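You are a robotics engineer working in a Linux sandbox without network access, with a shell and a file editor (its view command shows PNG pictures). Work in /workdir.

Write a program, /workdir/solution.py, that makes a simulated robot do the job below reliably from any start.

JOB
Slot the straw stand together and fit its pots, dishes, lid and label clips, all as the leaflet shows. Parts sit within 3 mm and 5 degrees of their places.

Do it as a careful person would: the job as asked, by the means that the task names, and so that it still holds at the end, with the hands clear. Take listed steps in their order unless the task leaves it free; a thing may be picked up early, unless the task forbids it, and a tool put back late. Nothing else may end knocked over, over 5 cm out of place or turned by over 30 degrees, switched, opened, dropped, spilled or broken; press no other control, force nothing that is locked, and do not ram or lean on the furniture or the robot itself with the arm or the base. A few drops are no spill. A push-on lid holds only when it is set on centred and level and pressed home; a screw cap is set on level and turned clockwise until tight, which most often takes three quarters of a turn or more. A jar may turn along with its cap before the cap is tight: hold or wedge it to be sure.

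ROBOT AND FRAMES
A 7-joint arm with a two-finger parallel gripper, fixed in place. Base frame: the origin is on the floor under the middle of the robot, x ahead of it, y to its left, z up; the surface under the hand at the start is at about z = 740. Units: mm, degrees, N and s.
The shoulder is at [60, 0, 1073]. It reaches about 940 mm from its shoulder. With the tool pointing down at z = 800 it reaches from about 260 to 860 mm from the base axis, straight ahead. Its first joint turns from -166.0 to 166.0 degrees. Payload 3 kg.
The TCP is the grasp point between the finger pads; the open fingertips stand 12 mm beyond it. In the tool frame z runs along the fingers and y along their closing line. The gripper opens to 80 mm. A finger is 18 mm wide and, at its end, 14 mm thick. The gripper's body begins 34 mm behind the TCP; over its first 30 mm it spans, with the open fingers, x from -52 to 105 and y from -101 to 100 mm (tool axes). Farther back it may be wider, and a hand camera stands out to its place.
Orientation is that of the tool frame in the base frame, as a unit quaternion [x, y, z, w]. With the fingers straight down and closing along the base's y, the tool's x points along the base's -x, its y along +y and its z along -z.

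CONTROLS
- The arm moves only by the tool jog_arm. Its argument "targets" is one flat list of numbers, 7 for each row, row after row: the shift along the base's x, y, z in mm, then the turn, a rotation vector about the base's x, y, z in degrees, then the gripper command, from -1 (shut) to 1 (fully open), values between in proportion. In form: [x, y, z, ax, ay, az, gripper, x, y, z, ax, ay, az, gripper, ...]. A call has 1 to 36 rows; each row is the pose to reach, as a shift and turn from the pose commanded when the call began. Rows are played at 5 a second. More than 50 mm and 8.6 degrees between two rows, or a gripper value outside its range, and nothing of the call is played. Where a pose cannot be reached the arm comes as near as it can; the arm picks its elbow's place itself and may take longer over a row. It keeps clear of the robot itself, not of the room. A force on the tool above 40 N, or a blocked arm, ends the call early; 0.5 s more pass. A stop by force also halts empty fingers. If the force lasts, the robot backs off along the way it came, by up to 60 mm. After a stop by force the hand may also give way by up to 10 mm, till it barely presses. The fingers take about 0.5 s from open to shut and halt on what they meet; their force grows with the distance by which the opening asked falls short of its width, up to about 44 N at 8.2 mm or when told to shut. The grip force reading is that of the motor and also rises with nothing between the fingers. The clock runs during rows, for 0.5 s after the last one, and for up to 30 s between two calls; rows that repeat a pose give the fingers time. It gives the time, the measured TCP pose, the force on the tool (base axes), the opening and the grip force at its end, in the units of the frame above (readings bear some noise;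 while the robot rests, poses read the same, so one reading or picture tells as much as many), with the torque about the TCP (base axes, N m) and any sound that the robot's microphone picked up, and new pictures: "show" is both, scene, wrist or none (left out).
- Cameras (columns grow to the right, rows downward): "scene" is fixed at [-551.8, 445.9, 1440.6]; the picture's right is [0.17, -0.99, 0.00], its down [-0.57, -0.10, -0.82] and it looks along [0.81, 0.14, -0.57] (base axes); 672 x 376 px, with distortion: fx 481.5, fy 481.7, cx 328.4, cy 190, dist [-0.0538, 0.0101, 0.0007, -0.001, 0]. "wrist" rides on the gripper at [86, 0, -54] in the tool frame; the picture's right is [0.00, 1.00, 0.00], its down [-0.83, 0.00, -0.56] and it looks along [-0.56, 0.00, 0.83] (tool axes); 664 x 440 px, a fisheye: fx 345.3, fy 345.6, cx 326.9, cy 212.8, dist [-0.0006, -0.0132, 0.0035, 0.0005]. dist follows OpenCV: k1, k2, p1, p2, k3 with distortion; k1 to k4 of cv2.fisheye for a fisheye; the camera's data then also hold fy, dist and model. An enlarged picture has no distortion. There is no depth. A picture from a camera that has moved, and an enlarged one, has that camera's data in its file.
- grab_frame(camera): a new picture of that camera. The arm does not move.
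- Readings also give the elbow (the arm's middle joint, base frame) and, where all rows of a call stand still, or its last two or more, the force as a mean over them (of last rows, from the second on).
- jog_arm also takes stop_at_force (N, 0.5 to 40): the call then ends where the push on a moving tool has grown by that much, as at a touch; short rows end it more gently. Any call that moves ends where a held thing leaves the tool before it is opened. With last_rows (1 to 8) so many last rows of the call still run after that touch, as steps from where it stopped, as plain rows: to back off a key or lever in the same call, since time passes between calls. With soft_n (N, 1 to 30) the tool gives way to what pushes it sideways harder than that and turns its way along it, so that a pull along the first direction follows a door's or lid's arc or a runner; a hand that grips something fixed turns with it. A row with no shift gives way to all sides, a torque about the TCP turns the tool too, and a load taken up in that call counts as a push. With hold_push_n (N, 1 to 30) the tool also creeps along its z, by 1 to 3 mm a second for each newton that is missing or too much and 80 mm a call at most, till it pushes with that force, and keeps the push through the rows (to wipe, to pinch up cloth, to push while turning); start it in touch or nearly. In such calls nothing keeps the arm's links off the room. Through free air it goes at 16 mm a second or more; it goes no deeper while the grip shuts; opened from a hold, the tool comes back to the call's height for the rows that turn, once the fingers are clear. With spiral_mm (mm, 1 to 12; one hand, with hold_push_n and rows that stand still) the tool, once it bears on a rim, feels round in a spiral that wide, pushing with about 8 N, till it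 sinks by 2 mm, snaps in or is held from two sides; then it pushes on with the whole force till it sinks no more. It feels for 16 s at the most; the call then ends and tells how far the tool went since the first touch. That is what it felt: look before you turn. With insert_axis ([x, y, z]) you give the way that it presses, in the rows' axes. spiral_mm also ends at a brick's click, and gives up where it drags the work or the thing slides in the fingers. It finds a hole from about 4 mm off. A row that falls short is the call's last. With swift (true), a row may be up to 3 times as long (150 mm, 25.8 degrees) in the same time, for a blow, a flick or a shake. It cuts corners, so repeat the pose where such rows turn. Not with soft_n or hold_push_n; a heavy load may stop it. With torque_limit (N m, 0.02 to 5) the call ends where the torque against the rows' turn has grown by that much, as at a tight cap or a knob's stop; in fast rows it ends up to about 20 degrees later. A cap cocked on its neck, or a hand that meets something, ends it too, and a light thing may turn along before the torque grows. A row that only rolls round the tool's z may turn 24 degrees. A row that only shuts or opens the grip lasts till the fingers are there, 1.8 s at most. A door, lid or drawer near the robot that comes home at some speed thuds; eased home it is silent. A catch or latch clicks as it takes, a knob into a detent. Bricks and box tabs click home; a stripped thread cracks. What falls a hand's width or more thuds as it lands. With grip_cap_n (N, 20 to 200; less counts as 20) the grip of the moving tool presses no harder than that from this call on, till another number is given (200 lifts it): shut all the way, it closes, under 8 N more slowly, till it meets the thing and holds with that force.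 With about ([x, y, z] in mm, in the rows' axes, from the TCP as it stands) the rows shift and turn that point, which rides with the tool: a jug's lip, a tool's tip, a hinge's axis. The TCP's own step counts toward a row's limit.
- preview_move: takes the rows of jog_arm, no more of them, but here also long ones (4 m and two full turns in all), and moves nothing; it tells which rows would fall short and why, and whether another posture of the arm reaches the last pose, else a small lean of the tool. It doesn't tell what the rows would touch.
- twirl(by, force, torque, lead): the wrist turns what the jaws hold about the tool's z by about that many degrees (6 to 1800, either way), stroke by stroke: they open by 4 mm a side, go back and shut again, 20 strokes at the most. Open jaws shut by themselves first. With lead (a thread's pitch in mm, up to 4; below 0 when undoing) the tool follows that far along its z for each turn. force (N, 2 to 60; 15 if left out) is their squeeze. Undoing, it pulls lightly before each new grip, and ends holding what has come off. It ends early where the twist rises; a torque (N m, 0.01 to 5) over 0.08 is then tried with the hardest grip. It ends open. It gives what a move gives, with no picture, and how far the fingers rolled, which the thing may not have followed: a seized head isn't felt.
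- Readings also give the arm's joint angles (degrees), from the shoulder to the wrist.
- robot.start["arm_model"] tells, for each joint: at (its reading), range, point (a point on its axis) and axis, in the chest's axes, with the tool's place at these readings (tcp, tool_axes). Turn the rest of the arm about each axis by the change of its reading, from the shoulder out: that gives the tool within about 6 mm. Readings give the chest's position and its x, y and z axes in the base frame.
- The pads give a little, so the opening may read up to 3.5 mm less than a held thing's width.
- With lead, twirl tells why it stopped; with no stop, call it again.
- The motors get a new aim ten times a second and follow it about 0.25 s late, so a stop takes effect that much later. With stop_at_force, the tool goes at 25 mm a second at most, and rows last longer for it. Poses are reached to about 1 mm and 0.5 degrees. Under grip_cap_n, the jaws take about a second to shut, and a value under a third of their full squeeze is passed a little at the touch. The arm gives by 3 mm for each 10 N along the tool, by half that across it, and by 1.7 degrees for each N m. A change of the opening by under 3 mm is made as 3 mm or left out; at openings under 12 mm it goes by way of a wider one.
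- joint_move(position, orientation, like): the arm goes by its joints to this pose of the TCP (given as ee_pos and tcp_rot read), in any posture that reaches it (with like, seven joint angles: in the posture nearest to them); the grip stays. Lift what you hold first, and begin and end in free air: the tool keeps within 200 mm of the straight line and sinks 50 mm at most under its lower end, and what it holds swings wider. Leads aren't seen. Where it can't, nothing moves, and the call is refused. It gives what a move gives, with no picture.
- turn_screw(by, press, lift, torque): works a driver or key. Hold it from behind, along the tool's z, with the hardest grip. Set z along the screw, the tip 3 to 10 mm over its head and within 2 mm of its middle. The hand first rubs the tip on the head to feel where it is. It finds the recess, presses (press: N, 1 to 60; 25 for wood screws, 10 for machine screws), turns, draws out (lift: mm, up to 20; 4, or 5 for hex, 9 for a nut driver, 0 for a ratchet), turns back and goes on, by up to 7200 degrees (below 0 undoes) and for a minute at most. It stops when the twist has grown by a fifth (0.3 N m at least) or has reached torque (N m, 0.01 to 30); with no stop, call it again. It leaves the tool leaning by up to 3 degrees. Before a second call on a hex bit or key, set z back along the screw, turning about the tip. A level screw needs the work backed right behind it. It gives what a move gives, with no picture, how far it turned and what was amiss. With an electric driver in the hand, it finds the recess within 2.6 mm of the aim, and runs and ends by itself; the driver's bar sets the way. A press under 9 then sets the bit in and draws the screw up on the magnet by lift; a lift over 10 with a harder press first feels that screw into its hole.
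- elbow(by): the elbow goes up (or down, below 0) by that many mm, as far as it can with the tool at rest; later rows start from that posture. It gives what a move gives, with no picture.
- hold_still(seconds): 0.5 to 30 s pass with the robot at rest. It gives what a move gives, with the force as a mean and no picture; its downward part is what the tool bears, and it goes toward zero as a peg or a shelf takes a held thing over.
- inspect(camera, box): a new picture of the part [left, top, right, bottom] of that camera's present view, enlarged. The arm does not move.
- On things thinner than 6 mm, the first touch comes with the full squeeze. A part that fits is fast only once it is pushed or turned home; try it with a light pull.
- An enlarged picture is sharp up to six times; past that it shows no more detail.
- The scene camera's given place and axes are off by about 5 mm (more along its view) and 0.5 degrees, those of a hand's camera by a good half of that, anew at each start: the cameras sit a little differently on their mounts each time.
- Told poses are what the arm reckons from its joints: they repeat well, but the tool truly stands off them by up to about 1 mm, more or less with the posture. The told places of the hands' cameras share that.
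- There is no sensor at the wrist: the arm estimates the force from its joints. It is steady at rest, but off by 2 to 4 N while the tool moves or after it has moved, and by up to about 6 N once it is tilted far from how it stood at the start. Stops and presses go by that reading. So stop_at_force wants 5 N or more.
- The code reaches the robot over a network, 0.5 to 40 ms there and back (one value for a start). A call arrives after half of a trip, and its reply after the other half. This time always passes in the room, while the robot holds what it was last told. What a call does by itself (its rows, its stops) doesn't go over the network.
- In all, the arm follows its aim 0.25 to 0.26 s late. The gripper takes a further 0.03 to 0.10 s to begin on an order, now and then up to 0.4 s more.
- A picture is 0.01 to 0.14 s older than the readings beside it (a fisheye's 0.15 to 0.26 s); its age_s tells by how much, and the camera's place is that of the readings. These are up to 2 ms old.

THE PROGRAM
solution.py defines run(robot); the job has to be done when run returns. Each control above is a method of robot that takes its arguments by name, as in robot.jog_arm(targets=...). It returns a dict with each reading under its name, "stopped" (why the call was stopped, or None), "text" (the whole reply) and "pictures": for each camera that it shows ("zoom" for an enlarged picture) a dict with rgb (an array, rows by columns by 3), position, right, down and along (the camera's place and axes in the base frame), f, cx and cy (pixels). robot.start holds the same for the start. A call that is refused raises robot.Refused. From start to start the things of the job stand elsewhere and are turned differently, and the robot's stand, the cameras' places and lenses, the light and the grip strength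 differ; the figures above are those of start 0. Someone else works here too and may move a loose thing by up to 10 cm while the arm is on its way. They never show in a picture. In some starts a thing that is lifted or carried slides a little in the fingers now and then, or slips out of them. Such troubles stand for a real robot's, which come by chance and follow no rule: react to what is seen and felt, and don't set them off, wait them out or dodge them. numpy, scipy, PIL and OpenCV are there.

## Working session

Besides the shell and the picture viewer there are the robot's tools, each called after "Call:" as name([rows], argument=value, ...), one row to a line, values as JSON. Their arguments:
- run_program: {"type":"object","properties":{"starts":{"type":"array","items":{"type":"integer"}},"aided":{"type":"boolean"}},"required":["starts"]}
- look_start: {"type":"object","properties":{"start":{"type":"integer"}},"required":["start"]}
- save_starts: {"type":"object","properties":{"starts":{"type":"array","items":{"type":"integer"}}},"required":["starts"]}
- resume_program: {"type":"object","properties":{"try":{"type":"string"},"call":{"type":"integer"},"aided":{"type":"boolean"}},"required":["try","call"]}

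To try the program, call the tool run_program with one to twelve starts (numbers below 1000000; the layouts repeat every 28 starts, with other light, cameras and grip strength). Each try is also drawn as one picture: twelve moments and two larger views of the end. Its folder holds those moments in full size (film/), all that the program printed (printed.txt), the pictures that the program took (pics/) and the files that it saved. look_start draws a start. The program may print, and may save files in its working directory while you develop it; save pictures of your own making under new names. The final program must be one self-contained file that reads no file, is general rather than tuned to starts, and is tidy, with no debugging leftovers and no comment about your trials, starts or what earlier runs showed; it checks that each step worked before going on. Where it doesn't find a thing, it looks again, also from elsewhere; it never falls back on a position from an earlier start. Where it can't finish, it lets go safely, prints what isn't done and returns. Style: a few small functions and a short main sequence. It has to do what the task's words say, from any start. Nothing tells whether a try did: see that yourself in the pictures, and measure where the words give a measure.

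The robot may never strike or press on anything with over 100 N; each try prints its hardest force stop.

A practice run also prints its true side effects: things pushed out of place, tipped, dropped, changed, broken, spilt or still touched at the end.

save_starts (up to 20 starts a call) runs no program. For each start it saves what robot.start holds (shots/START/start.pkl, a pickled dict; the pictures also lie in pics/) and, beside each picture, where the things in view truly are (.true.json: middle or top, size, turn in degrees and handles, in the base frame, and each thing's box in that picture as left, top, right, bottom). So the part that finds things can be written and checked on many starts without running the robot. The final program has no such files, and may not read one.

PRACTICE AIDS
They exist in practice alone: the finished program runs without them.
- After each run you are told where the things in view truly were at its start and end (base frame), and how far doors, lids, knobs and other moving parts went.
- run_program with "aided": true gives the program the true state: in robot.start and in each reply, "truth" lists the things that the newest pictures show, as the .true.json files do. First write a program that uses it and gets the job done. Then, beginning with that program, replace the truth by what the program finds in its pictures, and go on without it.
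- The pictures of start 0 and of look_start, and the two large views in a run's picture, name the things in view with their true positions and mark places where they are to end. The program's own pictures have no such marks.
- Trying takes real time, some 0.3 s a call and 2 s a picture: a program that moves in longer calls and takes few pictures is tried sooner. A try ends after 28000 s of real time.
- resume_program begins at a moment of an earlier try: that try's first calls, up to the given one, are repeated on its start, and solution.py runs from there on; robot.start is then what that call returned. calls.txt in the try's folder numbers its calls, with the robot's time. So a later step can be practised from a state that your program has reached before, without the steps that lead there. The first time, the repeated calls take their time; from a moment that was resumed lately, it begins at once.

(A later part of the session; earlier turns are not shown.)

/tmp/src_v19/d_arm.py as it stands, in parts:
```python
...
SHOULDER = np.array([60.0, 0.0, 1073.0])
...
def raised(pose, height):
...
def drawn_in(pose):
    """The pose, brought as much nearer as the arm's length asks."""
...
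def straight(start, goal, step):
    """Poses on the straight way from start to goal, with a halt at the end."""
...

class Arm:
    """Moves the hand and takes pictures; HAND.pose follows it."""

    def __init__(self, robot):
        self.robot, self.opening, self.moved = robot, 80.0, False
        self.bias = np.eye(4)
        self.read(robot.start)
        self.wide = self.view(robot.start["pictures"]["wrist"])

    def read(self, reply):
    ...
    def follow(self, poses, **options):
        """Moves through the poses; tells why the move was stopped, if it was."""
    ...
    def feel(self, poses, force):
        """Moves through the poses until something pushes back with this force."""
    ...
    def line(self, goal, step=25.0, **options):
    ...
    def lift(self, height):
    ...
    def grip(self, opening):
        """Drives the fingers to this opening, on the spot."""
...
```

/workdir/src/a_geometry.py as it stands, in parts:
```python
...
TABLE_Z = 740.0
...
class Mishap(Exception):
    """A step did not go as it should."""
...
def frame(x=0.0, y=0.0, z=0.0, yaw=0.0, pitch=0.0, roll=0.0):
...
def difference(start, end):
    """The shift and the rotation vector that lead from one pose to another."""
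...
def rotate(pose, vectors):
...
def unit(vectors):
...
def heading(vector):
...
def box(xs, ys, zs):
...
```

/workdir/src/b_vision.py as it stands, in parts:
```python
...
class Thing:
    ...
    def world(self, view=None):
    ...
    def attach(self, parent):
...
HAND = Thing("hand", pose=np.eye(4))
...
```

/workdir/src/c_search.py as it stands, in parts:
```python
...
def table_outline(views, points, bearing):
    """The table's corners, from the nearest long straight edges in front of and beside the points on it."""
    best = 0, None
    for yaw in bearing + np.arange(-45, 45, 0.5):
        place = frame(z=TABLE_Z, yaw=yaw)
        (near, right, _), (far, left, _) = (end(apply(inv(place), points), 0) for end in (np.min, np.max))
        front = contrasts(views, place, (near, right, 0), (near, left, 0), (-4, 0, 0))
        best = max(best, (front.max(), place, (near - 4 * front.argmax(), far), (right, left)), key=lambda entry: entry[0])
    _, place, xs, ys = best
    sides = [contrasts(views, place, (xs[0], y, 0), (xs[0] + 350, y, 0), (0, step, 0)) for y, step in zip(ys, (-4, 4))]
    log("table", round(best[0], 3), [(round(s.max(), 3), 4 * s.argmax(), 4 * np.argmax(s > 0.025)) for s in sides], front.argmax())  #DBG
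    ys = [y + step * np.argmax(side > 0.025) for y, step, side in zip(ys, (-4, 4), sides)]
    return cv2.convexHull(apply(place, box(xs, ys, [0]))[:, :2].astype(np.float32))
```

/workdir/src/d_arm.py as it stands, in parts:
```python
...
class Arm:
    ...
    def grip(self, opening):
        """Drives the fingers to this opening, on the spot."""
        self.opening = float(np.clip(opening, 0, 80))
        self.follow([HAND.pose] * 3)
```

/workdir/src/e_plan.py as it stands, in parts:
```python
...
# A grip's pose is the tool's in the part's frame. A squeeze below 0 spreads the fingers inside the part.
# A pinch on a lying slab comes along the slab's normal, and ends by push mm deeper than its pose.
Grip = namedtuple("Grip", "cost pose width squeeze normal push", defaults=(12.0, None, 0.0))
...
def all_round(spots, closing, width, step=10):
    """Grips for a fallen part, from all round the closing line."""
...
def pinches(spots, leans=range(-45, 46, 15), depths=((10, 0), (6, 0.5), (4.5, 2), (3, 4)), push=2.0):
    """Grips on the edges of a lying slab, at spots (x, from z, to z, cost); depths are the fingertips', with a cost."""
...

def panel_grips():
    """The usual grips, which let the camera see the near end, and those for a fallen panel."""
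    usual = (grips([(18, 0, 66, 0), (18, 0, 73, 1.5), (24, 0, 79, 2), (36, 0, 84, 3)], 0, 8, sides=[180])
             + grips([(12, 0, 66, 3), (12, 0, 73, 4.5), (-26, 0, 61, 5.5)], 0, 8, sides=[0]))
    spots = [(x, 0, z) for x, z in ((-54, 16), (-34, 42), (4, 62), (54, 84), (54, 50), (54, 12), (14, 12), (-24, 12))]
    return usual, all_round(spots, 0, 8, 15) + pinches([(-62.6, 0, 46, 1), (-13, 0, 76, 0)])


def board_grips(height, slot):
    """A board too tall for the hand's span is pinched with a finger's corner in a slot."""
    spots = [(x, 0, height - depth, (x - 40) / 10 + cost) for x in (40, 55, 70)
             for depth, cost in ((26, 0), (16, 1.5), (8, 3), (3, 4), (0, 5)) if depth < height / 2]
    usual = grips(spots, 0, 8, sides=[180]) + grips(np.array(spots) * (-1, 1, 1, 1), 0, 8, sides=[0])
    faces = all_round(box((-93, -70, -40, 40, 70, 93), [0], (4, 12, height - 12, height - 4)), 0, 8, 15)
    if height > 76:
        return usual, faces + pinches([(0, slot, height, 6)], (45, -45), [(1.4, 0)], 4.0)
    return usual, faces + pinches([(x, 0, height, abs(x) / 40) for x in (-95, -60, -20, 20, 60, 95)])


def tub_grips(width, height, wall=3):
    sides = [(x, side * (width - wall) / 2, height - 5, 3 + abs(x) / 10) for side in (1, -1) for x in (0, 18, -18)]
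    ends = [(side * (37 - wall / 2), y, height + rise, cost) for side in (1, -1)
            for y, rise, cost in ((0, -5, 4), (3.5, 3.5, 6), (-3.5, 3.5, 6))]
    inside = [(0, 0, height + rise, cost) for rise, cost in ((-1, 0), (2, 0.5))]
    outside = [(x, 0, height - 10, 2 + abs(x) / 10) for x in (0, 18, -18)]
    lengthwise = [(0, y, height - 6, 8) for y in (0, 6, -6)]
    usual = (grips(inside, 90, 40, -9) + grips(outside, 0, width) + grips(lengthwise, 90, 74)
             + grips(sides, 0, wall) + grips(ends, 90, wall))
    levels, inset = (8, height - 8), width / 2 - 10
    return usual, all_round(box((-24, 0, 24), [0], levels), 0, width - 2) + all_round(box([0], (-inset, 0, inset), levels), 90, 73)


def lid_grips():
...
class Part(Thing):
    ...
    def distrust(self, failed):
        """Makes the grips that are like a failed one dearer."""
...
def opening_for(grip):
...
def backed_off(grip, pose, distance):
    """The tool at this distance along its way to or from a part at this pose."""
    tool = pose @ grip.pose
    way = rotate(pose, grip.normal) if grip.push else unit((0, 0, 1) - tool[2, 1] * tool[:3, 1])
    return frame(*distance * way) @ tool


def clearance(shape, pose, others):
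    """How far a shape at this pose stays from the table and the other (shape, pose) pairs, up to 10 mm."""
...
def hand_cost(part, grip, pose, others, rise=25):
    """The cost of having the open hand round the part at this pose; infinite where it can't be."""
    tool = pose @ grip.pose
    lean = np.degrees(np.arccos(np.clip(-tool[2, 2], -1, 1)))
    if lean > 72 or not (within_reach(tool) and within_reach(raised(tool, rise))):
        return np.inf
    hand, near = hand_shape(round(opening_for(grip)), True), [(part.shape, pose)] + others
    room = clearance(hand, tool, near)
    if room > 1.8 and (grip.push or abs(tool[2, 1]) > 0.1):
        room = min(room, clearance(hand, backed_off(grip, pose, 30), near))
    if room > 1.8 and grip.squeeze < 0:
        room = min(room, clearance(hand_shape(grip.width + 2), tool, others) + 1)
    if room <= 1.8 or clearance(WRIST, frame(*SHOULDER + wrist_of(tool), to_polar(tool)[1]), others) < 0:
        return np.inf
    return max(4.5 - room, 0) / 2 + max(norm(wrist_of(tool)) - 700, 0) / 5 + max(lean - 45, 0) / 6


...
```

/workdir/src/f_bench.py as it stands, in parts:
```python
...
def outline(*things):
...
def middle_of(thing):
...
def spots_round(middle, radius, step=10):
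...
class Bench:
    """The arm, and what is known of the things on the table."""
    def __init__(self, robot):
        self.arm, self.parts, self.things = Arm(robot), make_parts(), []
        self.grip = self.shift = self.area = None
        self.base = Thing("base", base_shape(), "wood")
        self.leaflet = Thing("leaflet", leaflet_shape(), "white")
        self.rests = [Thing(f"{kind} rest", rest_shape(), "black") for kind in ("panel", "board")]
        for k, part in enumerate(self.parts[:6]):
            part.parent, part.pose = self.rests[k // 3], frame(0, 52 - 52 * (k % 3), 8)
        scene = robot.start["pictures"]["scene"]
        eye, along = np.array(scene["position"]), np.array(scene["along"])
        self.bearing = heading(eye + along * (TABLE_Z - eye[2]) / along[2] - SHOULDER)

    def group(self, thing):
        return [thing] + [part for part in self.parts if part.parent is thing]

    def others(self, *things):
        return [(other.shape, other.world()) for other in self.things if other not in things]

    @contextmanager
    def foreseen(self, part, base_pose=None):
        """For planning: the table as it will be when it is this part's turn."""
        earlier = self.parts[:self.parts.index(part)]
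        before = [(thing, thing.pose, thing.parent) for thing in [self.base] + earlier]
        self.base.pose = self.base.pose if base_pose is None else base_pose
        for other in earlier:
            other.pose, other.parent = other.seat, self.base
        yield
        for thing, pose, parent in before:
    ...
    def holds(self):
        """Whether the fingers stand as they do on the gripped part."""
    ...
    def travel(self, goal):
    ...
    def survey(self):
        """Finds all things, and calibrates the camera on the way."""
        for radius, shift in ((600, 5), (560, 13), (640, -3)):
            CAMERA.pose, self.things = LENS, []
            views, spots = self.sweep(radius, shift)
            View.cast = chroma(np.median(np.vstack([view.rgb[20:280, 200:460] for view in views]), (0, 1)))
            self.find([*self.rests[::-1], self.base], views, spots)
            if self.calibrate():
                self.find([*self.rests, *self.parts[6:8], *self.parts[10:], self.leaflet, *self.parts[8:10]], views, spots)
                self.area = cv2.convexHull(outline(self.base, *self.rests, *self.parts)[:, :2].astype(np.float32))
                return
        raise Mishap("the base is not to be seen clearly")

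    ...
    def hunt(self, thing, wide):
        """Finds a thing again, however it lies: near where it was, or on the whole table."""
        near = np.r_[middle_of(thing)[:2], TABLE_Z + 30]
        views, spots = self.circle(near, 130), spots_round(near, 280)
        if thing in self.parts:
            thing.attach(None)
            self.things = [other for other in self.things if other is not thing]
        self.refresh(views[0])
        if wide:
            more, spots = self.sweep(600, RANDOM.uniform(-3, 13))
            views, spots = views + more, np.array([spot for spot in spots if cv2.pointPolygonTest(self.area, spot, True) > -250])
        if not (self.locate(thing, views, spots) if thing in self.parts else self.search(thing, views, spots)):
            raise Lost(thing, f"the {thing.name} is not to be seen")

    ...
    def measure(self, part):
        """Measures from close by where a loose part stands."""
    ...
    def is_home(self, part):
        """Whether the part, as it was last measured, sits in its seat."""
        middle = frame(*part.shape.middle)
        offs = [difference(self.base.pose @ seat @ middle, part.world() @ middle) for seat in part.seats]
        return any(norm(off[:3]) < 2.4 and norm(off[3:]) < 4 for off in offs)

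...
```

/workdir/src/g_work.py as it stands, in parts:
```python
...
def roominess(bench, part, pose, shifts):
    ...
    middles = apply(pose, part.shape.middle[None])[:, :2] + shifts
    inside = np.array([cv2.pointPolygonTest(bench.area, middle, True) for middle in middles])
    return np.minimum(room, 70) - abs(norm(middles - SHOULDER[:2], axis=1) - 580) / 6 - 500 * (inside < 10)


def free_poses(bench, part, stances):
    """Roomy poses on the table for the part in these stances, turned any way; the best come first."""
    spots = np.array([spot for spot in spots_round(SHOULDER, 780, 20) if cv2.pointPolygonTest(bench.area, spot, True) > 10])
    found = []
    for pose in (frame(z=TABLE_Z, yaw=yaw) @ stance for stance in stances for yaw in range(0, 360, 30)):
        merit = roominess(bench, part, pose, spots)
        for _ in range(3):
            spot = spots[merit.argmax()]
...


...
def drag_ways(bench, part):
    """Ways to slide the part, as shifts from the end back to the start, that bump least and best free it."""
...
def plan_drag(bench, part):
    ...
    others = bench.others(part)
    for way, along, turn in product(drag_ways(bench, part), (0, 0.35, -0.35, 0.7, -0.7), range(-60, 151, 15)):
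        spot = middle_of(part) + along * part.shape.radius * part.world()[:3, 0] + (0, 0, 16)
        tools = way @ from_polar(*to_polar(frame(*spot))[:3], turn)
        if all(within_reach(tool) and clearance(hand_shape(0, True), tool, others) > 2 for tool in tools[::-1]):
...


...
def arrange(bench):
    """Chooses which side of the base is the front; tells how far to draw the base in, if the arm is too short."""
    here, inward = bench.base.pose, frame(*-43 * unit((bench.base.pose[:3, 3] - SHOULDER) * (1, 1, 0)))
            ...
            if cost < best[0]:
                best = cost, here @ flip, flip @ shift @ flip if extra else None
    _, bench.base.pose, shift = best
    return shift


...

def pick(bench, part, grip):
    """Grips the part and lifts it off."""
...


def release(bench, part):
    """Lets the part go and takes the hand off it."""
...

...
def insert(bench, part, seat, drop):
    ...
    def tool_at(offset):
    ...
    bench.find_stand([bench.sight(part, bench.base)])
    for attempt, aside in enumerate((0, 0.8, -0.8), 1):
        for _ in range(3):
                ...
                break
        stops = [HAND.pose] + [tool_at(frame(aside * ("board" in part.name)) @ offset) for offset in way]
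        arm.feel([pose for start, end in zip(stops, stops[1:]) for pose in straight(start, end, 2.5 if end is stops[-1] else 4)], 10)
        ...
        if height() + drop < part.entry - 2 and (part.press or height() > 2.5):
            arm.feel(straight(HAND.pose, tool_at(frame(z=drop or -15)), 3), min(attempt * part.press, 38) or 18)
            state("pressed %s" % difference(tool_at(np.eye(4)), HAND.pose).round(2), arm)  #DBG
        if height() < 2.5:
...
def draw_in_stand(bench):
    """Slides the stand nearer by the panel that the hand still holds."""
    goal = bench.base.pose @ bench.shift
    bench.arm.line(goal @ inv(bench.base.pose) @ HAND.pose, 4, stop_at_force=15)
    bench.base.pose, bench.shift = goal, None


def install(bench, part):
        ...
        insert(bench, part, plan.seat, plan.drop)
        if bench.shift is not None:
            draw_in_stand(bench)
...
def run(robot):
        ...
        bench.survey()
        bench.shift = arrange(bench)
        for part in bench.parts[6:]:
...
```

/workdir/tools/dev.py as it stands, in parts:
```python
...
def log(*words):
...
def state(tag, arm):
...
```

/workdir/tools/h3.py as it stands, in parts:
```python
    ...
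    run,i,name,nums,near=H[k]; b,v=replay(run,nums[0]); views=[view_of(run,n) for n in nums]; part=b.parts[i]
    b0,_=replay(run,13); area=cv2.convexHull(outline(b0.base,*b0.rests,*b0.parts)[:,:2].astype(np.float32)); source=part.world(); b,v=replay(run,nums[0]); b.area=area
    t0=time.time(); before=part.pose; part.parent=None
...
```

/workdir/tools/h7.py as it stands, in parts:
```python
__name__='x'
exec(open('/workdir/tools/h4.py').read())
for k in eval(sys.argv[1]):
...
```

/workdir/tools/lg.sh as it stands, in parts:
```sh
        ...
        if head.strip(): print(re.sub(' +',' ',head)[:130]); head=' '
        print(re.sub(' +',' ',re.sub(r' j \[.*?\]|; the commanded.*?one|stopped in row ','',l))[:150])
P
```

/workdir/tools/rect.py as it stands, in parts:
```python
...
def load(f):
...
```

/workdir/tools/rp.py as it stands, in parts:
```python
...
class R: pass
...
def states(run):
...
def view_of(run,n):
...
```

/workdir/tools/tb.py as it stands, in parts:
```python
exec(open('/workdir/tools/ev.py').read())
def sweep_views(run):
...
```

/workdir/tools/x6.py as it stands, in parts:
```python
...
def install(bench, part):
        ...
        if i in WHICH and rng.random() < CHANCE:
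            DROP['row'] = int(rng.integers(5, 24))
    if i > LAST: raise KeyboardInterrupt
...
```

View /tmp/m.png

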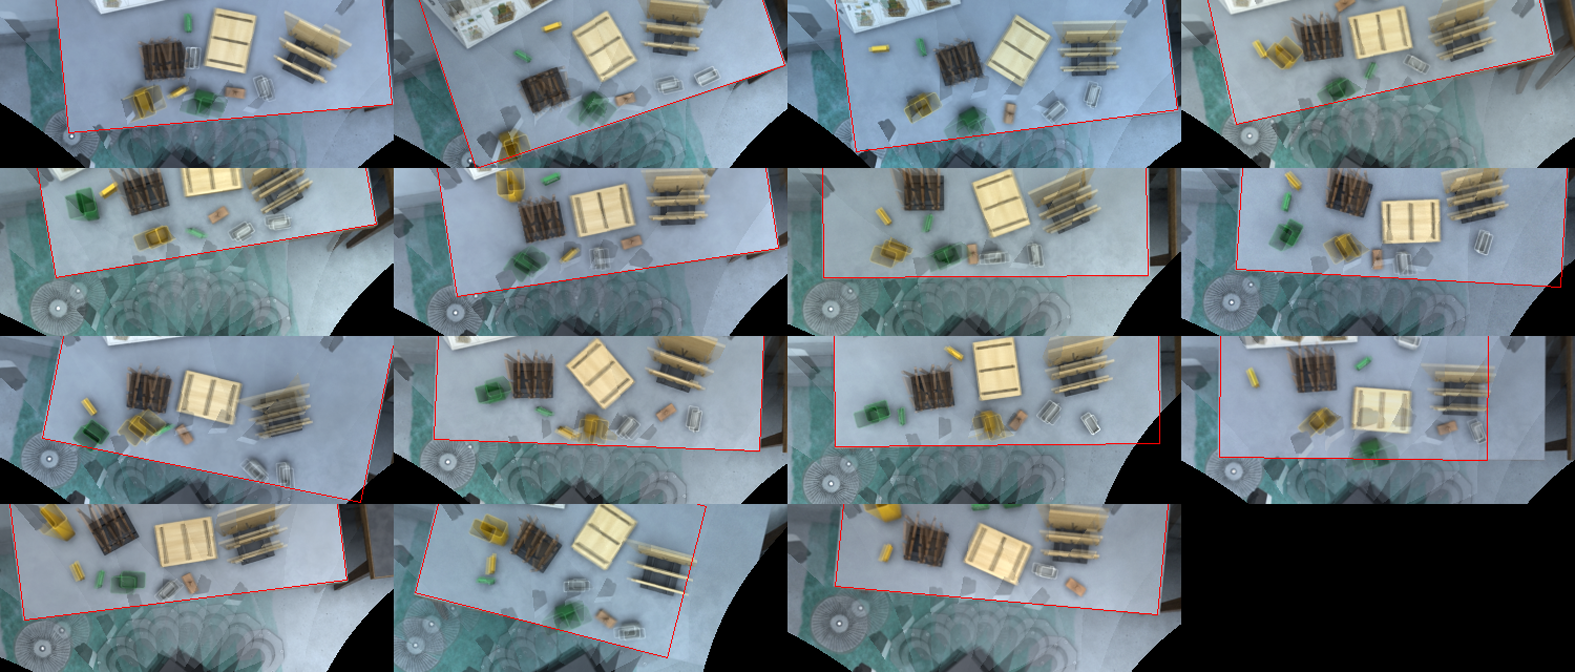

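```bash
cd /workdir && python3 - <<'P'
def sub(f,a,b):
    s=open(f).read(); assert s.count(a)==1,(f,a,s.count(a)); open(f,'w').write(s.replace(a,b))
sub('src/c_search.py','''    log("table", round(best[0], 3), [(round(s.max(), 3), 4 * s.argmax(), 4 * np.argmax(s > 0.025)) for s in sides], front.argmax())  #DBG
    ys = [y + step * np.argmax(side > 0.025)''','''    ys = [y + step * np.argmax(side > 0.1)''')
sub('src/c_search.py','np.arange(-45, 45, 0.5)','np.arange(-45, 45)')
sub('src/f_bench.py','self.area = cv2.convexHull(outline(self.base, *self.rests, *self.parts)[:, :2].astype(np.float32))','self.table = table_outline(views, outline(*self.things), self.bearing)')
sub('src/f_bench.py','self.grip = self.shift = self.area = None','self.grip = self.site = self.table = None')
sub('src/f_bench.py','''            views, spots = views + more, np.array([spot for spot in spots if cv2.pointPolygonTest(self.area, spot, True) > -250])
''','''            views, spots = views + more, spots[self.inland(spots) > -20]
''')
sub('src/f_bench.py','''    @contextmanager
''','''    def inland(self, spots):
        """How far the spots are from the table's edge."""
        return np.array([cv2.pointPolygonTest(self.table, spot, True) for spot in spots])

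    @contextmanager
''')
sub('src/f_bench.py','return any(norm(off[:3]) < 2.4 and norm(off[3:]) < 4 for off in offs)','return any(norm(off[:2]) < 3.5 and abs(off[2]) < 2.4 and norm(off[3:]) < 4 for off in offs)')
sub('src/g_work.py','''    inside = np.array([cv2.pointPolygonTest(bench.area, middle, True) for middle in middles])
    return np.minimum(room, 70) - abs(norm(middles - SHOULDER[:2], axis=1) - 580) / 6 - 500 * (inside < 10)
''','''    brink = np.maximum(part.shape.radius / 2 + 40 - bench.inland(middles), 0)
    return np.minimum(room, 70) - abs(norm(middles - SHOULDER[:2], axis=1) - 580) / 6 - 10 * brink
''')
sub('src/g_work.py','''    spots = np.array([spot for spot in spots_round(SHOULDER, 780, 20) if cv2.pointPolygonTest(bench.area, spot, True) > 10])
    found = []
''','''    spots, found = spots_round(SHOULDER, 780, 20), []
    spots = spots[bench.inland(spots) > 50]
''')
sub('src/g_work.py','''    for way, along, turn in product(drag_ways(bench, part), (0, 0.35, -0.35, 0.7, -0.7), range(-60, 151, 15)):
        spot = middle_of(part) + along * part.shape.radius * part.world()[:3, 0] + (0, 0, 16)
''','''    for way, lead, turn in product(drag_ways(bench, part), (1, 0, 2, -1), range(-60, 151, 15)):
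        length = part.world()[:3, 0] * part.shape.radius / 3
        spot = middle_of(part) + lead * np.sign(length @ way[0][:3, 3]) * length + (0, 0, 16)
''')
# site of the stand: an absolute pose
sub('src/g_work.py','tells how far to draw the base in, if the arm is too short.','tells where to draw the base, if the arm is too short.')
sub('src/g_work.py','''                best = cost, here @ flip, flip @ shift @ flip if extra else None
    _, bench.base.pose, shift = best
    return shift
''','''                best = cost, here @ flip, here @ shift @ flip if extra else None
    _, bench.base.pose, site = best
    return site
''')
sub('src/g_work.py','''    goal = bench.base.pose @ bench.shift
    bench.arm.line(goal @ inv(bench.base.pose) @ HAND.pose, 4, stop_at_force=15)
    bench.base.pose, bench.shift = goal, None
''','''    bench.arm.lift(2)
    start = HAND.pose
    bench.arm.feel(straight(start, bench.site @ inv(bench.base.pose) @ start, 4), 25)
    state("drawn in %s" % difference(start, HAND.pose).round(1), bench.arm)  #DBG
    moved = HAND.pose @ inv(start) @ bench.base.pose
    bench.base.pose, bench.site = frame(*moved[:2, 3], TABLE_Z, heading(moved[:, 0])), None
''')
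sub('src/g_work.py','if bench.shift is not None:','if bench.site is not None:')
sub('src/g_work.py','bench.shift = arrange(bench)','bench.site = arrange(bench)')
# approach along the part for tubs
sub('src/e_plan.py','''# A pinch on a lying slab comes along the slab's normal, and ends by push mm deeper than its pose.''','''# The hand comes from above, or else along the normal; it ends by push mm deeper than its pose.''')
sub('src/e_plan.py','''    levels, inset = (8, height - 8), width / 2 - 10
    return usual, all_round(box((-24, 0, 24), [0], levels), 0, width - 2) + all_round(box([0], (-inset, 0, inset), levels), 90, 73)
''','''    levels, inset = (8, height - 8), width / 2 - 10
    rescues = all_round(box((-24, 0, 24), [0], levels), 0, width - 2) + all_round(box([0], (-inset, 0, inset), levels), 90, 73)
    return [grip._replace(normal=np.array([0, 0, 1])) for grip in usual], rescues
''')
sub('src/e_plan.py','way = rotate(pose, grip.normal) if grip.push else unit((0, 0, 1) - tool[2, 1] * tool[:3, 1])','way = unit((0, 0, 1) - tool[2, 1] * tool[:3, 1]) if grip.normal is None else rotate(pose, grip.normal)')
sub('src/e_plan.py','''    if room > 1.8 and (grip.push or abs(tool[2, 1]) > 0.1):
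        room = min(room, clearance(hand, backed_off(grip, pose, 30), near))
''','''    for back, up in ((15, 0), (35, 0), (35, 30), (35, 60)) if pose[2, 2] < 0.99 else ():
        room = min(room, clearance(hand, raised(backed_off(grip, pose, back), up), near)) if room > 1.8 else room
''')
s=open('src/g_work.py').read()
a=s.index('def pick(bench, part, grip):'); b=s.index('def release(')
s=s[:a]+'''def reach_for(bench, part, grip):
    """Brings the open fingers round the part."""
    arm = bench.arm
    arm.opening, bench.grip = opening_for(grip), grip
    bench.travel(backed_off(grip, part.world(), 35))
    bench.measure(part)
    over, tool, deepest = (backed_off(grip, part.world(), distance) for distance in (30, 0, -grip.push))
    arm.feel(straight(HAND.pose, over, 8) + straight(over, deepest, 8), 10)
    if norm(difference(HAND.pose, tool)[:3]) > 2 + grip.push:
        state("short %s" % difference(HAND.pose, tool).round(1), arm)  #DBG
        arm.feel(straight(HAND.pose, deepest, 4), 10)
    if norm(difference(HAND.pose, deepest)[:3]) > 3 + grip.push:
        raise Mishap("the hand met something")


def pick(bench, part, grip):
    """Grips the part and lifts it off."""
    try:
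        reach_for(bench, part, grip)
        bench.arm.grip(grip.width - grip.squeeze)
        state("gripped %s" % difference(HAND.pose, part.world() @ grip.pose).round(1), bench.arm)  #DBG
        if not bench.holds():
            raise Mishap("the fingers missed it")
    except Mishap:
        part.distrust(grip)
        bench.arm.grip(opening_for(grip))
        bench.arm.follow(straight(HAND.pose, drawn_in(backed_off(grip, part.world(), 35)), 10), stop_at_force=15)
        raise
    part.source = part.world()
    part.attach(HAND)
    bench.arm.lift(25)


'''+s[b:]
open('src/g_work.py','w').write(s)
sub('src/d_arm.py','''        self.follow([HAND.pose] * 3)
''','''        if self.follow([HAND.pose] * 3):
            self.follow([HAND.pose] * 3)
''')
for f in ('tools/h3.py','tools/h4.py'):
    s=open(f).read()
    s=s.replace("area=cv2.convexHull(outline(b0.base,*b0.rests,*b0.parts)[:,:2].astype(np.float32))","area=table_of(run,b0)").replace("b.area=area","b.table=area")
    open(f,'w').write(s)
open('tools/ev.py','a').write('''
_T={}
def table_of(run,b0):
    if run not in _T:
        r=R(); r.start=pickle.load(open('/workdir/shots/%d/start.pkl'%(int(run.split('start')[1])%28),'rb')); hp=HAND.pose; bearing=Bench(r).bearing; HAND.pose=hp
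        n0=min(states(run)[1]); _T[run]=table_outline([view_of(run,n) for n in range(n0,n0+7)],outline(*b0.things),bearing)
    return _T[run]
''')
P
grep -v "^ *pose\|refresh\|leaflet" runs/021_start63/printed.txt | sed 's/; the commanded.*//; s/  */ /g; s/ j \[[^]]*\]//' | cut -c1-150 | grep -B8 -A14 "lowered \[ 0.38 0.04 16.13" | cut -c1-110
```

```text
 40 checked medium board 0.98 [-0.37 0.23 0.01 0.19 -0.06 -0. ] t=306
 == low board fit 5.7 8 [-40. 0. 36.] 0 [671. 11. 784. -63. -0. 0.] [571. 35. 794. -76. 0. 0.]
 42 measured low board 1.00 [ 0.34 0.68 0.03 -0. 0. 0.02] t=316
 gripped [ 0. -0.4 -0.2 -0.2 0.1 0.2] F [-1.0, -1.1, 1.2] gap 7.1 
 43 in hand low board 1.00 [0.04 0.44 0.06 0.19 0.01 0.13] t=326
 43 stand base 0.94 [-0.61 0.03 -0.15 -0.07] t=326
 44 in hand low board 1.00 [ 0.14 -0.17 -0.27 0.16 -0.18 0.02] t=329
 44 stand base 0.84 [0.38 0.13 0.42 0.03] t=329
 lowered [ 0.38 0.04 16.13 -0. -0.27 0. ] F [-1.1, -1.7, 2.1] gap 7.1 stopped in row 11:
 pressed [ 0.28 -0.06 16.03 -0.04 -0.38 0. ] F [-1.8, -0.2, -0.9] gap 7.1 stopped in row 4: 
 45 in hand low board 0.99 [ 0.13 0.05 -0.14 -0.09 0.09 -0.01] t=336
 45 stand base 0.90 [ 0.09 0.39 -0. 0.03] t=336
 lowered [ 0.78 0.32 16.85 0.03 -0.36 -0.05] F [-2.8, -2.9, 0.7] gap 7.1 stopped in row 11:
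 pressed [ 0.68 0.22 16.75 0.03 -0.36 -0.05] F [-0.9, -2.8, 0.7] gap 7.1 stopped in row 4: 
 46 in hand low board 1.00 [-0.09 -0.01 -0.18 -0.11 -0.12 0.05] t=344
 46 stand base 0.88 [ 0.06 -0.28 -0.15 0.03] t=344
 lowered [-0.42 0.35 16.43 0.14 -0.27 0.09] F [0.4, -2.1, 0.3] gap 7.1 stopped in row 11:
 pressed [-0.52 0.45 0.53 0.01 0.03 0.09] F [-0.8, -1.5, 1.7] gap 7.1 stopped in row 10:
 47 stand base 0.95 [-0.23 0.13 0.06 -0.01] t=358
 47 checked low board 0.93 [-0.28 0.03 -0.28 0.09 -0.01 -0.02] t=358
 == green pot fit 0.7 40 [ 0. 0. 99.] 0 [514. 66. 839. 117. -0. 0.] [646. 37. 857. 12. -0. -0.]
 49 measured green pot 0.99 [-0.25 -0.12 -0.04 0.01 -0. 0.01] t=367
 gripped [0. 0. 0.8 0.1 0.1 0. ] F [-0.3, 0.6, 0.4] gap 42.2 
```

```bash
cd /workdir && python3 - <<'P'
def sub(f,a,b):
    s=open(f).read(); assert s.count(a)==1,(f,a,s.count(a)); open(f,'w').write(s.replace(a,b))
sub('src/g_work.py','''    for attempt, aside in enumerate((0, 0.8, -0.8), 1):''','''    for attempt in (1, 2, 3):''')
sub('src/g_work.py','''[tool_at(frame(aside * ("board" in part.name)) @ offset) for offset in way]''','''[tool_at(offset) for offset in way]''')
sub('src/g_work.py','''            arm.feel(straight(HAND.pose, tool_at(frame(z=drop or -15)), 3), min(attempt * part.press, 38) or 18)
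''','''            poses = [HAND.pose] if part.press else wiggle(raised(HAND.pose, -3), 1 + attempt / 4)
            arm.feel(poses + straight(poses[-1], tool_at(frame(z=drop or -15)), 3), min(attempt * part.press, 38) or 20)
''')
sub('src/d_arm.py','''class Arm:''','''def wiggle(pose, radius):
    """Poses on a small level circle round a pose."""
    return [pose] + [frame(radius * np.cos(angle), radius * np.sin(angle)) @ pose for angle in np.arange(0, 8, 0.8)] + [pose]


class Arm:''')
sub('src/e_plan.py','''+ pinches([(-62.6, 0, 46, 1), (-13, 0, 76, 0)])''','''+ pinches([(-62.6, 0, 46, 1), (-13, 0, 76, 0)]) + slot_pinches(54, 0, 55)''')
sub('src/e_plan.py','''faces + pinches([(0, slot, height, 6)], (45, -45), [(1.4, 0)], 4.0)''','''faces + slot_pinches(0, slot, height)''')
sub('src/e_plan.py','''    """A board too tall for the hand's span is pinched with a finger's corner in a slot."""
''','')
sub('src/e_plan.py','''def panel_grips():''','''def slot_pinches(x, low, high):
    """Pinches where the slab is too tall for the hand's span, with a finger's corner in a slot."""
    return pinches([(x, low, high, 6)], (45, -45), [(1.4, 0)], 4.0)


def panel_grips():''')
sub('tools/x6.py','rng.integers(5, 24)','rng.integers(*ROWS)')
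P
cat > /tmp/cfg.py <<'P'
WHICH, CHANCE, SALT, LAST, ROWS = (0, 3), 1, 1, 3, (10, 17)
P
tools/mkdev.sh tools/drop.py tools/x6.py /tmp/cfg.py; export OMP_NUM_THREADS=1; (timeout 550 python3 tools/h3.py '[18,26,55]' & timeout 550 python3 tools/h3.py '[37,43,54]'; wait) | sort -n
```

```text
18 low board tilt 72 share 1.00 err 1,0 0s: STUCK 3s drag [60.  0.] 2s | z0.0 c16 w36 0>0 13s | z0.0 c17 w36 30>60 11s | z1.0 c27 w8 30>60 11s | fit c6 w8 0>0 0s
26 medium board tilt 111 share 1.00 err 3,6 0s: STUCK 2s drag [  60. -100.] 2s | z0.0 c17 w66 45>45 34s | z1.0 c21 w8 45>45 36s | fit c10 w8 0>0 1s
37 medium board tilt 81 share 1.00 err 1,-0 0s: STUCK 2s drag [-40. -40.] 2s STUCK 2s drag [20. 40.] 2s STUCK 2s drag [-20. -40.] 1s STUCK 2s drag [20. 40.] 2s STUCK 2s drag [-20. -40.] 2s
43 medium board tilt 96 share 1.00 err 1,1 0s: | z0.0 c18 w66 11>15 32s | z0.0 c18 w66 30>60 32s | z1.0 c29 w8 30>60 34s | fit c10 w8 0>0 1s
54 panel tilt 88 share 1.00 err 3,-1 0s: | z0.0 c17 w76 42>45 4s | z0.0 c18 w46 30>60 2s | z1.0 c18 w8 30>60 1s | fit c0 w8 5>5 0s
55 tall board tilt 90 share 1.00 err 2,1 0s: STUCK 3s drag [-80. -40.] 1s | z0.0 c21 w74 45>45 2s | fit c12 w8 45>45 0s
```

Call:
run_program(starts=[69,70,71,72,73,74,75,93], aided=true)

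```text
start 69: the program ran to its end; ended at 837 s after 456 calls; force stops 0; side effects: none; picture: runs/022_start69/film.png
truly, at the start (base frame, mm): stand base middle [634.0, 315.0, 749.0], turned -151.0 degrees; cross panel middle [377.0, 500.0, 798.0], turned -45.0 degrees; low slotted board middle [717.0, 39.0, 766.0], turned -77.0 degrees; cross panel middle [414.0, 463.0, 798.0], turned -45.0 degrees; medium slotted board middle [768.0, 51.0, 781.0], turned -77.0 degrees; cross panel middle [451.0, 426.0, 798.0], turned -45.0 degrees; tall slotted board middle [819.0, 63.0, 808.0], turned -77.0 degrees; green straw pot middle [409.0, 259.0, 790.0], turned 115.0 degrees; sugar dish middle [496.0, 384.0, 763.0], turned 34.0 degrees; green label clip middle [582.0, 477.0, 757.0], turned -138.0 degrees; yellow straw pot middle [258.0, 436.0, 790.0], turned -120.0 degrees; sugar dish middle [584.0, 104.0, 763.0], turned -121.0 degrees; yellow label clip middle [364.0, 349.0, 757.0], turned -20.0 degrees; dish lid middle [497.0, 178.0, 754.0], turned -58.0 degrees; board rest middle [768.0, 51.0, 751.0], turned -77.0 degrees
truly, at the end (base frame, mm): stand base middle [634.0, 315.0, 749.0], turned -151.0 degrees; cross panel middle [52.0, 622.0, 744.0], turned -36.0 degrees; low slotted board middle [717.0, 39.0, 766.0], turned -77.0 degrees; cross panel middle [415.0, 463.0, 798.0], turned -45.0 degrees; medium slotted board middle [768.0, 51.0, 781.0], turned -77.0 degrees; cross panel middle [451.0, 426.0, 798.0], turned -45.0 degrees; tall slotted board middle [819.0, 63.0, 808.0], turned -77.0 degrees; green straw pot middle [409.0, 259.0, 790.0], turned 115.0 degrees; sugar dish middle [496.0, 384.0, 763.0], turned 34.0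 degrees; green label clip middle [582.0, 477.0, 757.0], turned -138.0 degrees; yellow straw pot middle [271.0, 432.0, 790.0], turned -132.0 degrees; sugar dish middle [584.0, 104.0, 763.0], turned -121.0 degrees; yellow label clip middle [364.0, 349.0, 757.0], turned -20.0 degrees; dish lid middle [497.0, 178.0, 754.0], turned -58.0 degrees; panel rest middle [414.0, 463.0, 751.0], turned 45.0 degrees

start 70: the program ran to its end; ended at 707 s after 351 calls; force stops 0; side effects: none; picture: runs/022_start70/film.png
truly, at the start (base frame, mm): stand base middle [576.0, 464.0, 749.0], turned -40.0 degrees; cross panel middle [378.0, 692.0, 798.0], turned -41.0 degrees; low slotted board middle [747.0, 207.0, 766.0], turned -11.0 degrees; cross panel middle [417.0, 658.0, 798.0], turned -41.0 degrees; medium slotted board middle [757.0, 258.0, 781.0], turned -11.0 degrees; cross panel middle [457.0, 624.0, 798.0], turned -41.0 degrees; tall slotted board middle [767.0, 309.0, 808.0], turned -11.0 degrees; green straw pot middle [310.0, 458.0, 790.0], turned -31.0 degrees; sugar dish middle [491.0, 335.0, 763.0], turned -29.0 degrees; green label clip middle [361.0, 527.0, 757.0], turned -65.0 degrees; yellow straw pot middle [207.0, 810.0, 790.0], turned -16.0 degrees; sugar dish middle [590.0, 189.0, 763.0], turned -104.0 degrees; yellow label clip middle [234.0, 527.0, 757.0], turned 147.0 degrees; dish lid middle [390.0, 336.0, 754.0], turned -30.0 degrees
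truly, at the end (base frame, mm): stand base middle [573.0, 460.0, 749.0], turned -39.0 degrees; cross panel middle [573.0, 460.0, 798.0], turned -39.0 degrees; low slotted board middle [751.0, 187.0, 766.0], turned 2.0 degrees; cross panel middle [508.0, 513.0, 798.0], turned -39.0 degrees; medium slotted board middle [762.0, 240.0, 781.0], turned 2.0 degrees; cross panel middle [638.0, 407.0, 798.0], turned -39.0 degrees; tall slotted board middle [578.0, 272.0, 744.0], turned -2.0 degrees; green straw pot middle [310.0, 458.0, 790.0], turned -31.0 degrees; sugar dish middle [424.0, 350.0, 763.0], turned -69.0 degrees; green label clip middle [361.0, 527.0, 757.0], turned -65.0 degrees; yellow straw pot middle [207.0, 810.0, 790.0], turned -16.0 degrees; sugar dish middle [589.0, 174.0, 763.0], turned -98.0 degrees; yellow label clip middle [234.0, 527.0, 757.0], turned 147.0 degrees; dish lid middle [381.0, 329.0, 754.0], turned -47.0 degrees; board rest middle [750.0, 239.0, 751.0], turned 2.0 degrees

start 71: the program ran to its end; ended at 606 s after 306 calls; force stops 0; side effects: stand panel0 on the floor; picture: runs/022_start71/film.png
truly, at the start (base frame, mm): stand base middle [491.0, 432.0, 749.0], turned -64.0 degrees; cross panel middle [270.0, 673.0, 798.0], turned -52.0 degrees; low slotted board middle [695.0, 249.0, 766.0], turned -45.0 degrees; cross panel middle [301.0, 632.0, 798.0], turned -52.0 degrees; medium slotted board middle [732.0, 286.0, 781.0], turned -45.0 degrees; cross panel middle [333.0, 591.0, 798.0], turned -52.0 degrees; tall slotted board middle [769.0, 323.0, 808.0], turned -45.0 degrees; green straw pot middle [660.0, 552.0, 790.0], turned 149.0 degrees; sugar dish middle [588.0, 265.0, 763.0],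 turned -52.0 degrees; green label clip middle [553.0, 611.0, 757.0], turned -33.0 degrees; yellow straw pot middle [277.0, 810.0, 790.0], turned -24.0 degrees; sugar dish middle [793.0, 439.0, 763.0], turned -23.0 degrees; yellow label clip middle [171.0, 702.0, 757.0], turned -151.0 degrees; dish lid middle [636.0, 146.0, 754.0], turned 105.0 degrees; board rest middle [732.0, 286.0, 751.0], turned -45.0 degrees
truly, at the end (base frame, mm): stand base middle [491.0, 432.0, 749.0], turned -64.0 degrees; cross panel middle [-777.0, 82.0, 10.0], turned 1.0 degrees; low slotted board middle [695.0, 249.0, 766.0], turned -45.0 degrees; cross panel middle [301.0, 632.0, 798.0], turned -52.0 degrees; medium slotted board middle [732.0, 286.0, 781.0], turned -45.0 degrees; cross panel middle [335.0, 591.0, 798.0], turned -52.0 degrees; tall slotted board middle [769.0, 323.0, 808.0], turned -45.0 degrees; green straw pot middle [660.0, 552.0, 790.0], turned 149.0 degrees; sugar dish middle [588.0, 265.0, 763.0], turned -52.0 degrees; green label clip middle [553.0, 611.0, 757.0], turned -33.0 degrees; yellow straw pot middle [277.0, 810.0, 790.0], turned -24.0 degrees; sugar dish middle [793.0, 439.0, 763.0], turned -23.0 degrees; yellow label clip middle [171.0, 702.0, 757.0], turned -151.0 degrees; dish lid middle [636.0, 146.0, 754.0], turned 105.0 degrees; board rest middle [732.0, 286.0, 751.0], turned -45.0 degrees; panel rest middle [301.0, 632.0, 751.0], turned 38.0 degrees

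start 72: the program ran to its end; ended at 797 s after 391 calls; force stops 0; side effects: none; picture: runs/022_start72/film.png
truly, at the start (base frame, mm): stand base middle [479.0, 458.0, 749.0], turned 35.0 degrees; cross panel middle [278.0, 613.0, 798.0], turned -28.0 degrees; low slotted board middle [682.0, 215.0, 766.0], turned -16.0 degrees; cross panel middle [324.0, 588.0, 798.0], turned -28.0 degrees; medium slotted board middle [696.0, 265.0, 781.0], turned -16.0 degrees; cross panel middle [370.0, 564.0, 798.0], turned -28.0 degrees; tall slotted board middle [711.0, 315.0, 808.0], turned -16.0 degrees; green straw pot middle [246.0, 448.0, 790.0], turned -85.0 degrees; sugar dish middle [415.0, 223.0, 763.0], turned -95.0 degrees; green label clip middle [241.0, 701.0, 757.0], turned 152.0 degrees; yellow straw pot middle [147.0, 524.0, 790.0], turned -72.0 degrees; sugar dish middle [581.0, 40.0, 763.0], turned 134.0 degrees; yellow label clip middle [53.0, 613.0, 757.0], turned -156.0 degrees; dish lid middle [329.0, 361.0, 754.0], turned -14.0 degrees
truly, at the end (base frame, mm): stand base middle [465.0, 490.0, 749.0], turned 33.0 degrees; cross panel middle [465.0, 490.0, 798.0], turned 33.0 degrees; low slotted board middle [682.0, 215.0, 766.0], turned -17.0 degrees; cross panel middle [395.0, 444.0, 798.0], turned 34.0 degrees; medium slotted board middle [698.0, 264.0, 781.0], turned -16.0 degrees; cross panel middle [535.0, 536.0, 798.0], turned 33.0 degrees; tall slotted board middle [499.0, 281.0, 744.0], turned 36.0 degrees; green straw pot middle [246.0, 448.0, 790.0], turned -85.0 degrees; sugar dish middle [392.0, 205.0, 763.0], turned -75.0 degrees; green label clip middle [241.0, 701.0, 757.0], turned 152.0 degrees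; yellow straw pot middle [147.0, 524.0, 790.0], turned -72.0 degrees; sugar dish middle [581.0, 40.0, 763.0], turned 134.0 degrees; yellow label clip middle [53.0, 613.0, 757.0], turned -156.0 degrees; dish lid middle [329.0, 361.0, 754.0], turned -14.0 degrees; board rest middle [697.0, 265.0, 751.0], turned -17.0 degrees; panel rest middle [317.0, 603.0, 751.0], turned 61.0 degrees

start 73: the program ran to its end; ended at 827 s after 408 calls; force stops 0; side effects: none; picture: runs/022_start73/film.png
truly, at the start (base frame, mm): stand base middle [743.0, -77.0, 749.0], turned 34.0 degrees; cross panel middle [710.0, 205.0, 798.0], turned -87.0 degrees; low slotted board middle [645.0, -351.0, 766.0], turned -92.0 degrees; cross panel middle [713.0, 153.0, 798.0], turned -87.0 degrees; medium slotted board middle [697.0, -352.0, 781.0], turned -92.0 degrees; cross panel middle [716.0, 101.0, 798.0], turned -87.0 degrees; tall slotted board middle [749.0, -354.0, 808.0], turned -92.0 degrees; green straw pot middle [549.0, 103.0, 790.0], turned -82.0 degrees; sugar dish middle [548.0, -190.0, 763.0], turned -134.0 degrees; green label clip middle [575.0, 349.0, 757.0], turned 42.0 degrees; yellow straw pot middle [821.0, 343.0, 790.0], turned 53.0 degrees; sugar dish middle [845.0, -236.0, 763.0], turned 0.0 degrees; yellow label clip middle [833.0, 187.0, 757.0], turned 65.0 degrees; dish lid middle [556.0, -49.0, 754.0], turned -69.0 degrees; panel rest middle [713.0, 153.0, 751.0], turned 3.0 degrees; board rest middle [697.0, -352.0, 751.0], turned -92.0 degrees
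truly, at the end (base frame, mm): stand base middle [741.0, -72.0, 749.0], turned 34.0 degrees; cross panel middle [742.0, -72.0, 798.0], turned -146.0 degrees; low slotted board middle [645.0, -351.0, 766.0], turned -92.0 degrees; cross panel middle [811.0, -25.0, 798.0], turned -146.0 degrees; medium slotted board middle [696.0, -352.0, 781.0], turned -92.0 degrees; cross panel middle [672.0, -119.0, 798.0], turned -146.0 degrees; tall slotted board middle [772.0, -117.0, 818.0], turned -146.0 degrees; green straw pot middle [549.0, 103.0, 790.0], turned -82.0 degrees; sugar dish middle [545.0, -190.0, 763.0], turned -133.0 degrees; green label clip middle [569.0, 335.0, 757.0], turned 42.0 degrees; yellow straw pot middle [821.0, 343.0, 790.0], turned 53.0 degrees; sugar dish middle [845.0, -236.0, 763.0], turned 0.0 degrees; yellow label clip middle [833.0, 187.0, 757.0], turned 65.0 degrees; dish lid middle [556.0, -49.0, 754.0], turned -69.0 degrees; board rest middle [697.0, -352.0, 751.0], turned -92.0 degrees; panel rest middle [713.0, 153.0, 751.0], turned 3.0 degrees

start 74: the program ran to its end; ended at 756 s after 375 calls; force stops 0; side effects: none; picture: runs/022_start74/film.png
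truly, at the start (base frame, mm): stand base middle [581.0, 355.0, 749.0], turned -30.0 degrees; cross panel middle [370.0, 552.0, 798.0], turned -37.0 degrees; low slotted board middle [743.0, 135.0, 766.0], turned -60.0 degrees; cross panel middle [412.0, 521.0, 798.0], turned -37.0 degrees; medium slotted board middle [788.0, 161.0, 781.0], turned -60.0 degrees; cross panel middle [454.0, 489.0, 798.0], turned -37.0 degrees; tall slotted board middle [832.0, 187.0, 808.0], turned -60.0 degrees; green straw pot middle [355.0, 384.0, 790.0], turned -44.0 degrees; sugar dish middle [640.0, 18.0, 763.0], turned -32.0 degrees; green label clip middle [517.0, 590.0, 757.0], turned 97.0 degrees; yellow straw pot middle [235.0, 618.0, 790.0], turned 105.0 degrees; sugar dish middle [659.0, 103.0, 763.0], turned 132.0 degrees; yellow label clip middle [369.0, 715.0, 757.0], turned -102.0 degrees; dish lid middle [273.0, 452.0, 754.0], turned -127.0 degrees
truly, at the end (base frame, mm): stand base middle [577.0, 349.0, 749.0], turned -31.0 degrees; cross panel middle [577.0, 349.0, 798.0], turned 149.0 degrees; low slotted board middle [802.0, 58.0, 765.0], turned -50.0 degrees; cross panel middle [649.0, 306.0, 798.0], turned 149.0 degrees; medium slotted board middle [800.0, 142.0, 781.0], turned -50.0 degrees; cross panel middle [505.0, 392.0, 798.0], turned 149.0 degrees; tall slotted board middle [549.0, 303.0, 818.0], turned 149.0 degrees; green straw pot middle [355.0, 384.0, 790.0], turned -44.0 degrees; sugar dish middle [636.0, 13.0, 763.0], turned -27.0 degrees; green label clip middle [517.0, 590.0, 757.0], turned 97.0 degrees; yellow straw pot middle [235.0, 618.0, 790.0], turned 105.0 degrees; sugar dish middle [620.0, 74.0, 763.0], turned 134.0 degrees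; yellow label clip middle [369.0, 715.0, 757.0], turned -102.0 degrees; dish lid middle [256.0, 434.0, 754.0], turned -127.0 degrees; panel rest middle [412.0, 521.0, 751.0], turned 53.0 degrees; board rest middle [800.0, 142.0, 751.0], turned -51.0 degrees

start 75: the program ran to its end; ended at 597 s after 305 calls; force stops 0; side effects: stand panel0 on the floor; picture: runs/022_start75/film.png
truly, at the start (base frame, mm): stand base middle [497.0, 429.0, 749.0], turned -62.0 degrees; cross panel middle [281.0, 678.0, 798.0], turned -46.0 degrees; low slotted board middle [644.0, 225.0, 766.0], turned -45.0 degrees; cross panel middle [317.0, 641.0, 798.0], turned -46.0 degrees; medium slotted board middle [681.0, 262.0, 781.0], turned -45.0 degrees; cross panel middle [353.0, 604.0, 798.0], turned -46.0 degrees; tall slotted board middle [717.0, 299.0, 808.0], turned -45.0 degrees; green straw pot middle [263.0, 446.0, 790.0], turned 51.0 degrees; sugar dish middle [815.0, 419.0, 763.0], turned -162.0 degrees; green label clip middle [278.0, 794.0, 757.0], turned -48.0 degrees; yellow straw pot middle [154.0, 591.0, 790.0], turned -9.0 degrees; sugar dish middle [596.0, 151.0, 763.0], turned -147.0 degrees; yellow label clip middle [393.0, 707.0, 757.0], turned 153.0 degrees; dish lid middle [379.0, 296.0, 754.0], turned 33.0 degrees
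truly, at the end (base frame, mm): stand base middle [497.0, 429.0, 749.0], turned -62.0 degrees; cross panel middle [-732.0, -88.0, 4.0], turned 101.0 degrees; low slotted board middle [644.0, 225.0, 766.0], turned -45.0 degrees; cross panel middle [321.0, 644.0, 798.0], turned -46.0 degrees; medium slotted board middle [681.0, 262.0, 781.0], turned -45.0 degrees; cross panel middle [353.0, 604.0, 798.0], turned -46.0 degrees; tall slotted board middle [717.0, 299.0, 808.0], turned -45.0 degrees; green straw pot middle [263.0, 446.0, 790.0], turned 51.0 degrees; sugar dish middle [815.0, 419.0, 763.0], turned -162.0 degrees; green label clip middle [278.0, 794.0, 757.0], turned -48.0 degrees; yellow straw pot middle [154.0, 591.0, 790.0], turned -9.0 degrees; sugar dish middle [596.0, 151.0, 763.0], turned -147.0 degrees; yellow label clip middle [393.0, 707.0, 757.0], turned 153.0 degrees; dish lid middle [379.0, 296.0, 754.0], turned 33.0 degrees; board rest middle [681.0, 262.0, 751.0], turned -45.0 degrees; panel rest middle [317.0, 641.0, 751.0], turned 44.0 degrees

start 93: the program ran to its end; ended at 460 s after 234 calls; force stops 0; side effects: stand tall on the floor; picture: runs/022_start93/film.png
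truly, at the start (base frame, mm): stand base middle [823.0, -178.0, 749.0], turned -91.0 degrees; cross panel middle [779.0, 130.0, 798.0], turned -84.0 degrees; low slotted board middle [674.0, -442.0, 766.0], turned -70.0 degrees; cross panel middle [784.0, 79.0, 798.0], turned -84.0 degrees; medium slotted board middle [723.0, -424.0, 781.0], turned -70.0 degrees; cross panel middle [790.0, 27.0, 798.0], turned -84.0 degrees; tall slotted board middle [772.0, -407.0, 808.0], turned -70.0 degrees; green straw pot middle [754.0, 293.0, 790.0], turned -177.0 degrees; sugar dish middle [583.0, -261.0, 763.0], turned -69.0 degrees; green label clip middle [608.0, -86.0, 757.0], turned 56.0 degrees; yellow straw pot middle [620.0, 64.0, 790.0], turned 102.0 degrees; sugar dish middle [589.0, -401.0, 763.0], turned 89.0 degrees; yellow label clip middle [813.0, 212.0, 757.0], turned -65.0 degrees; dish lid middle [661.0, -181.0, 754.0], turned 112.0 degrees
truly, at the end (base frame, mm): stand base middle [782.0, -170.0, 749.0], turned -91.0 degrees; cross panel middle [781.0, -170.0, 798.0], turned -91.0 degrees; low slotted board middle [675.0, -442.0, 766.0], turned -71.0 degrees; cross panel middle [783.0, -86.0, 798.0], turned -91.0 degrees; medium slotted board middle [724.0, -425.0, 781.0], turned -71.0 degrees; cross panel middle [780.0, -254.0, 798.0], turned -91.0 degrees; tall slotted board middle [56.0, -377.0, 4.0], turned -124.0 degrees; green straw pot middle [754.0, 293.0, 790.0], turned -177.0 degrees; sugar dish middle [555.0, -263.0, 763.0], turned -95.0 degrees; green label clip middle [608.0, -86.0, 757.0], turned 56.0 degrees; yellow straw pot middle [620.0, 64.0, 790.0], turned 102.0 degrees; sugar dish middle [552.0, -400.0, 763.0], turned 95.0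 degrees; yellow label clip middle [813.0, 212.0, 757.0], turned -65.0 degrees; dish lid middle [661.0, -181.0, 754.0], turned 112.0 degrees; board rest middle [724.0, -425.0, 751.0], turned -71.0 degrees
```

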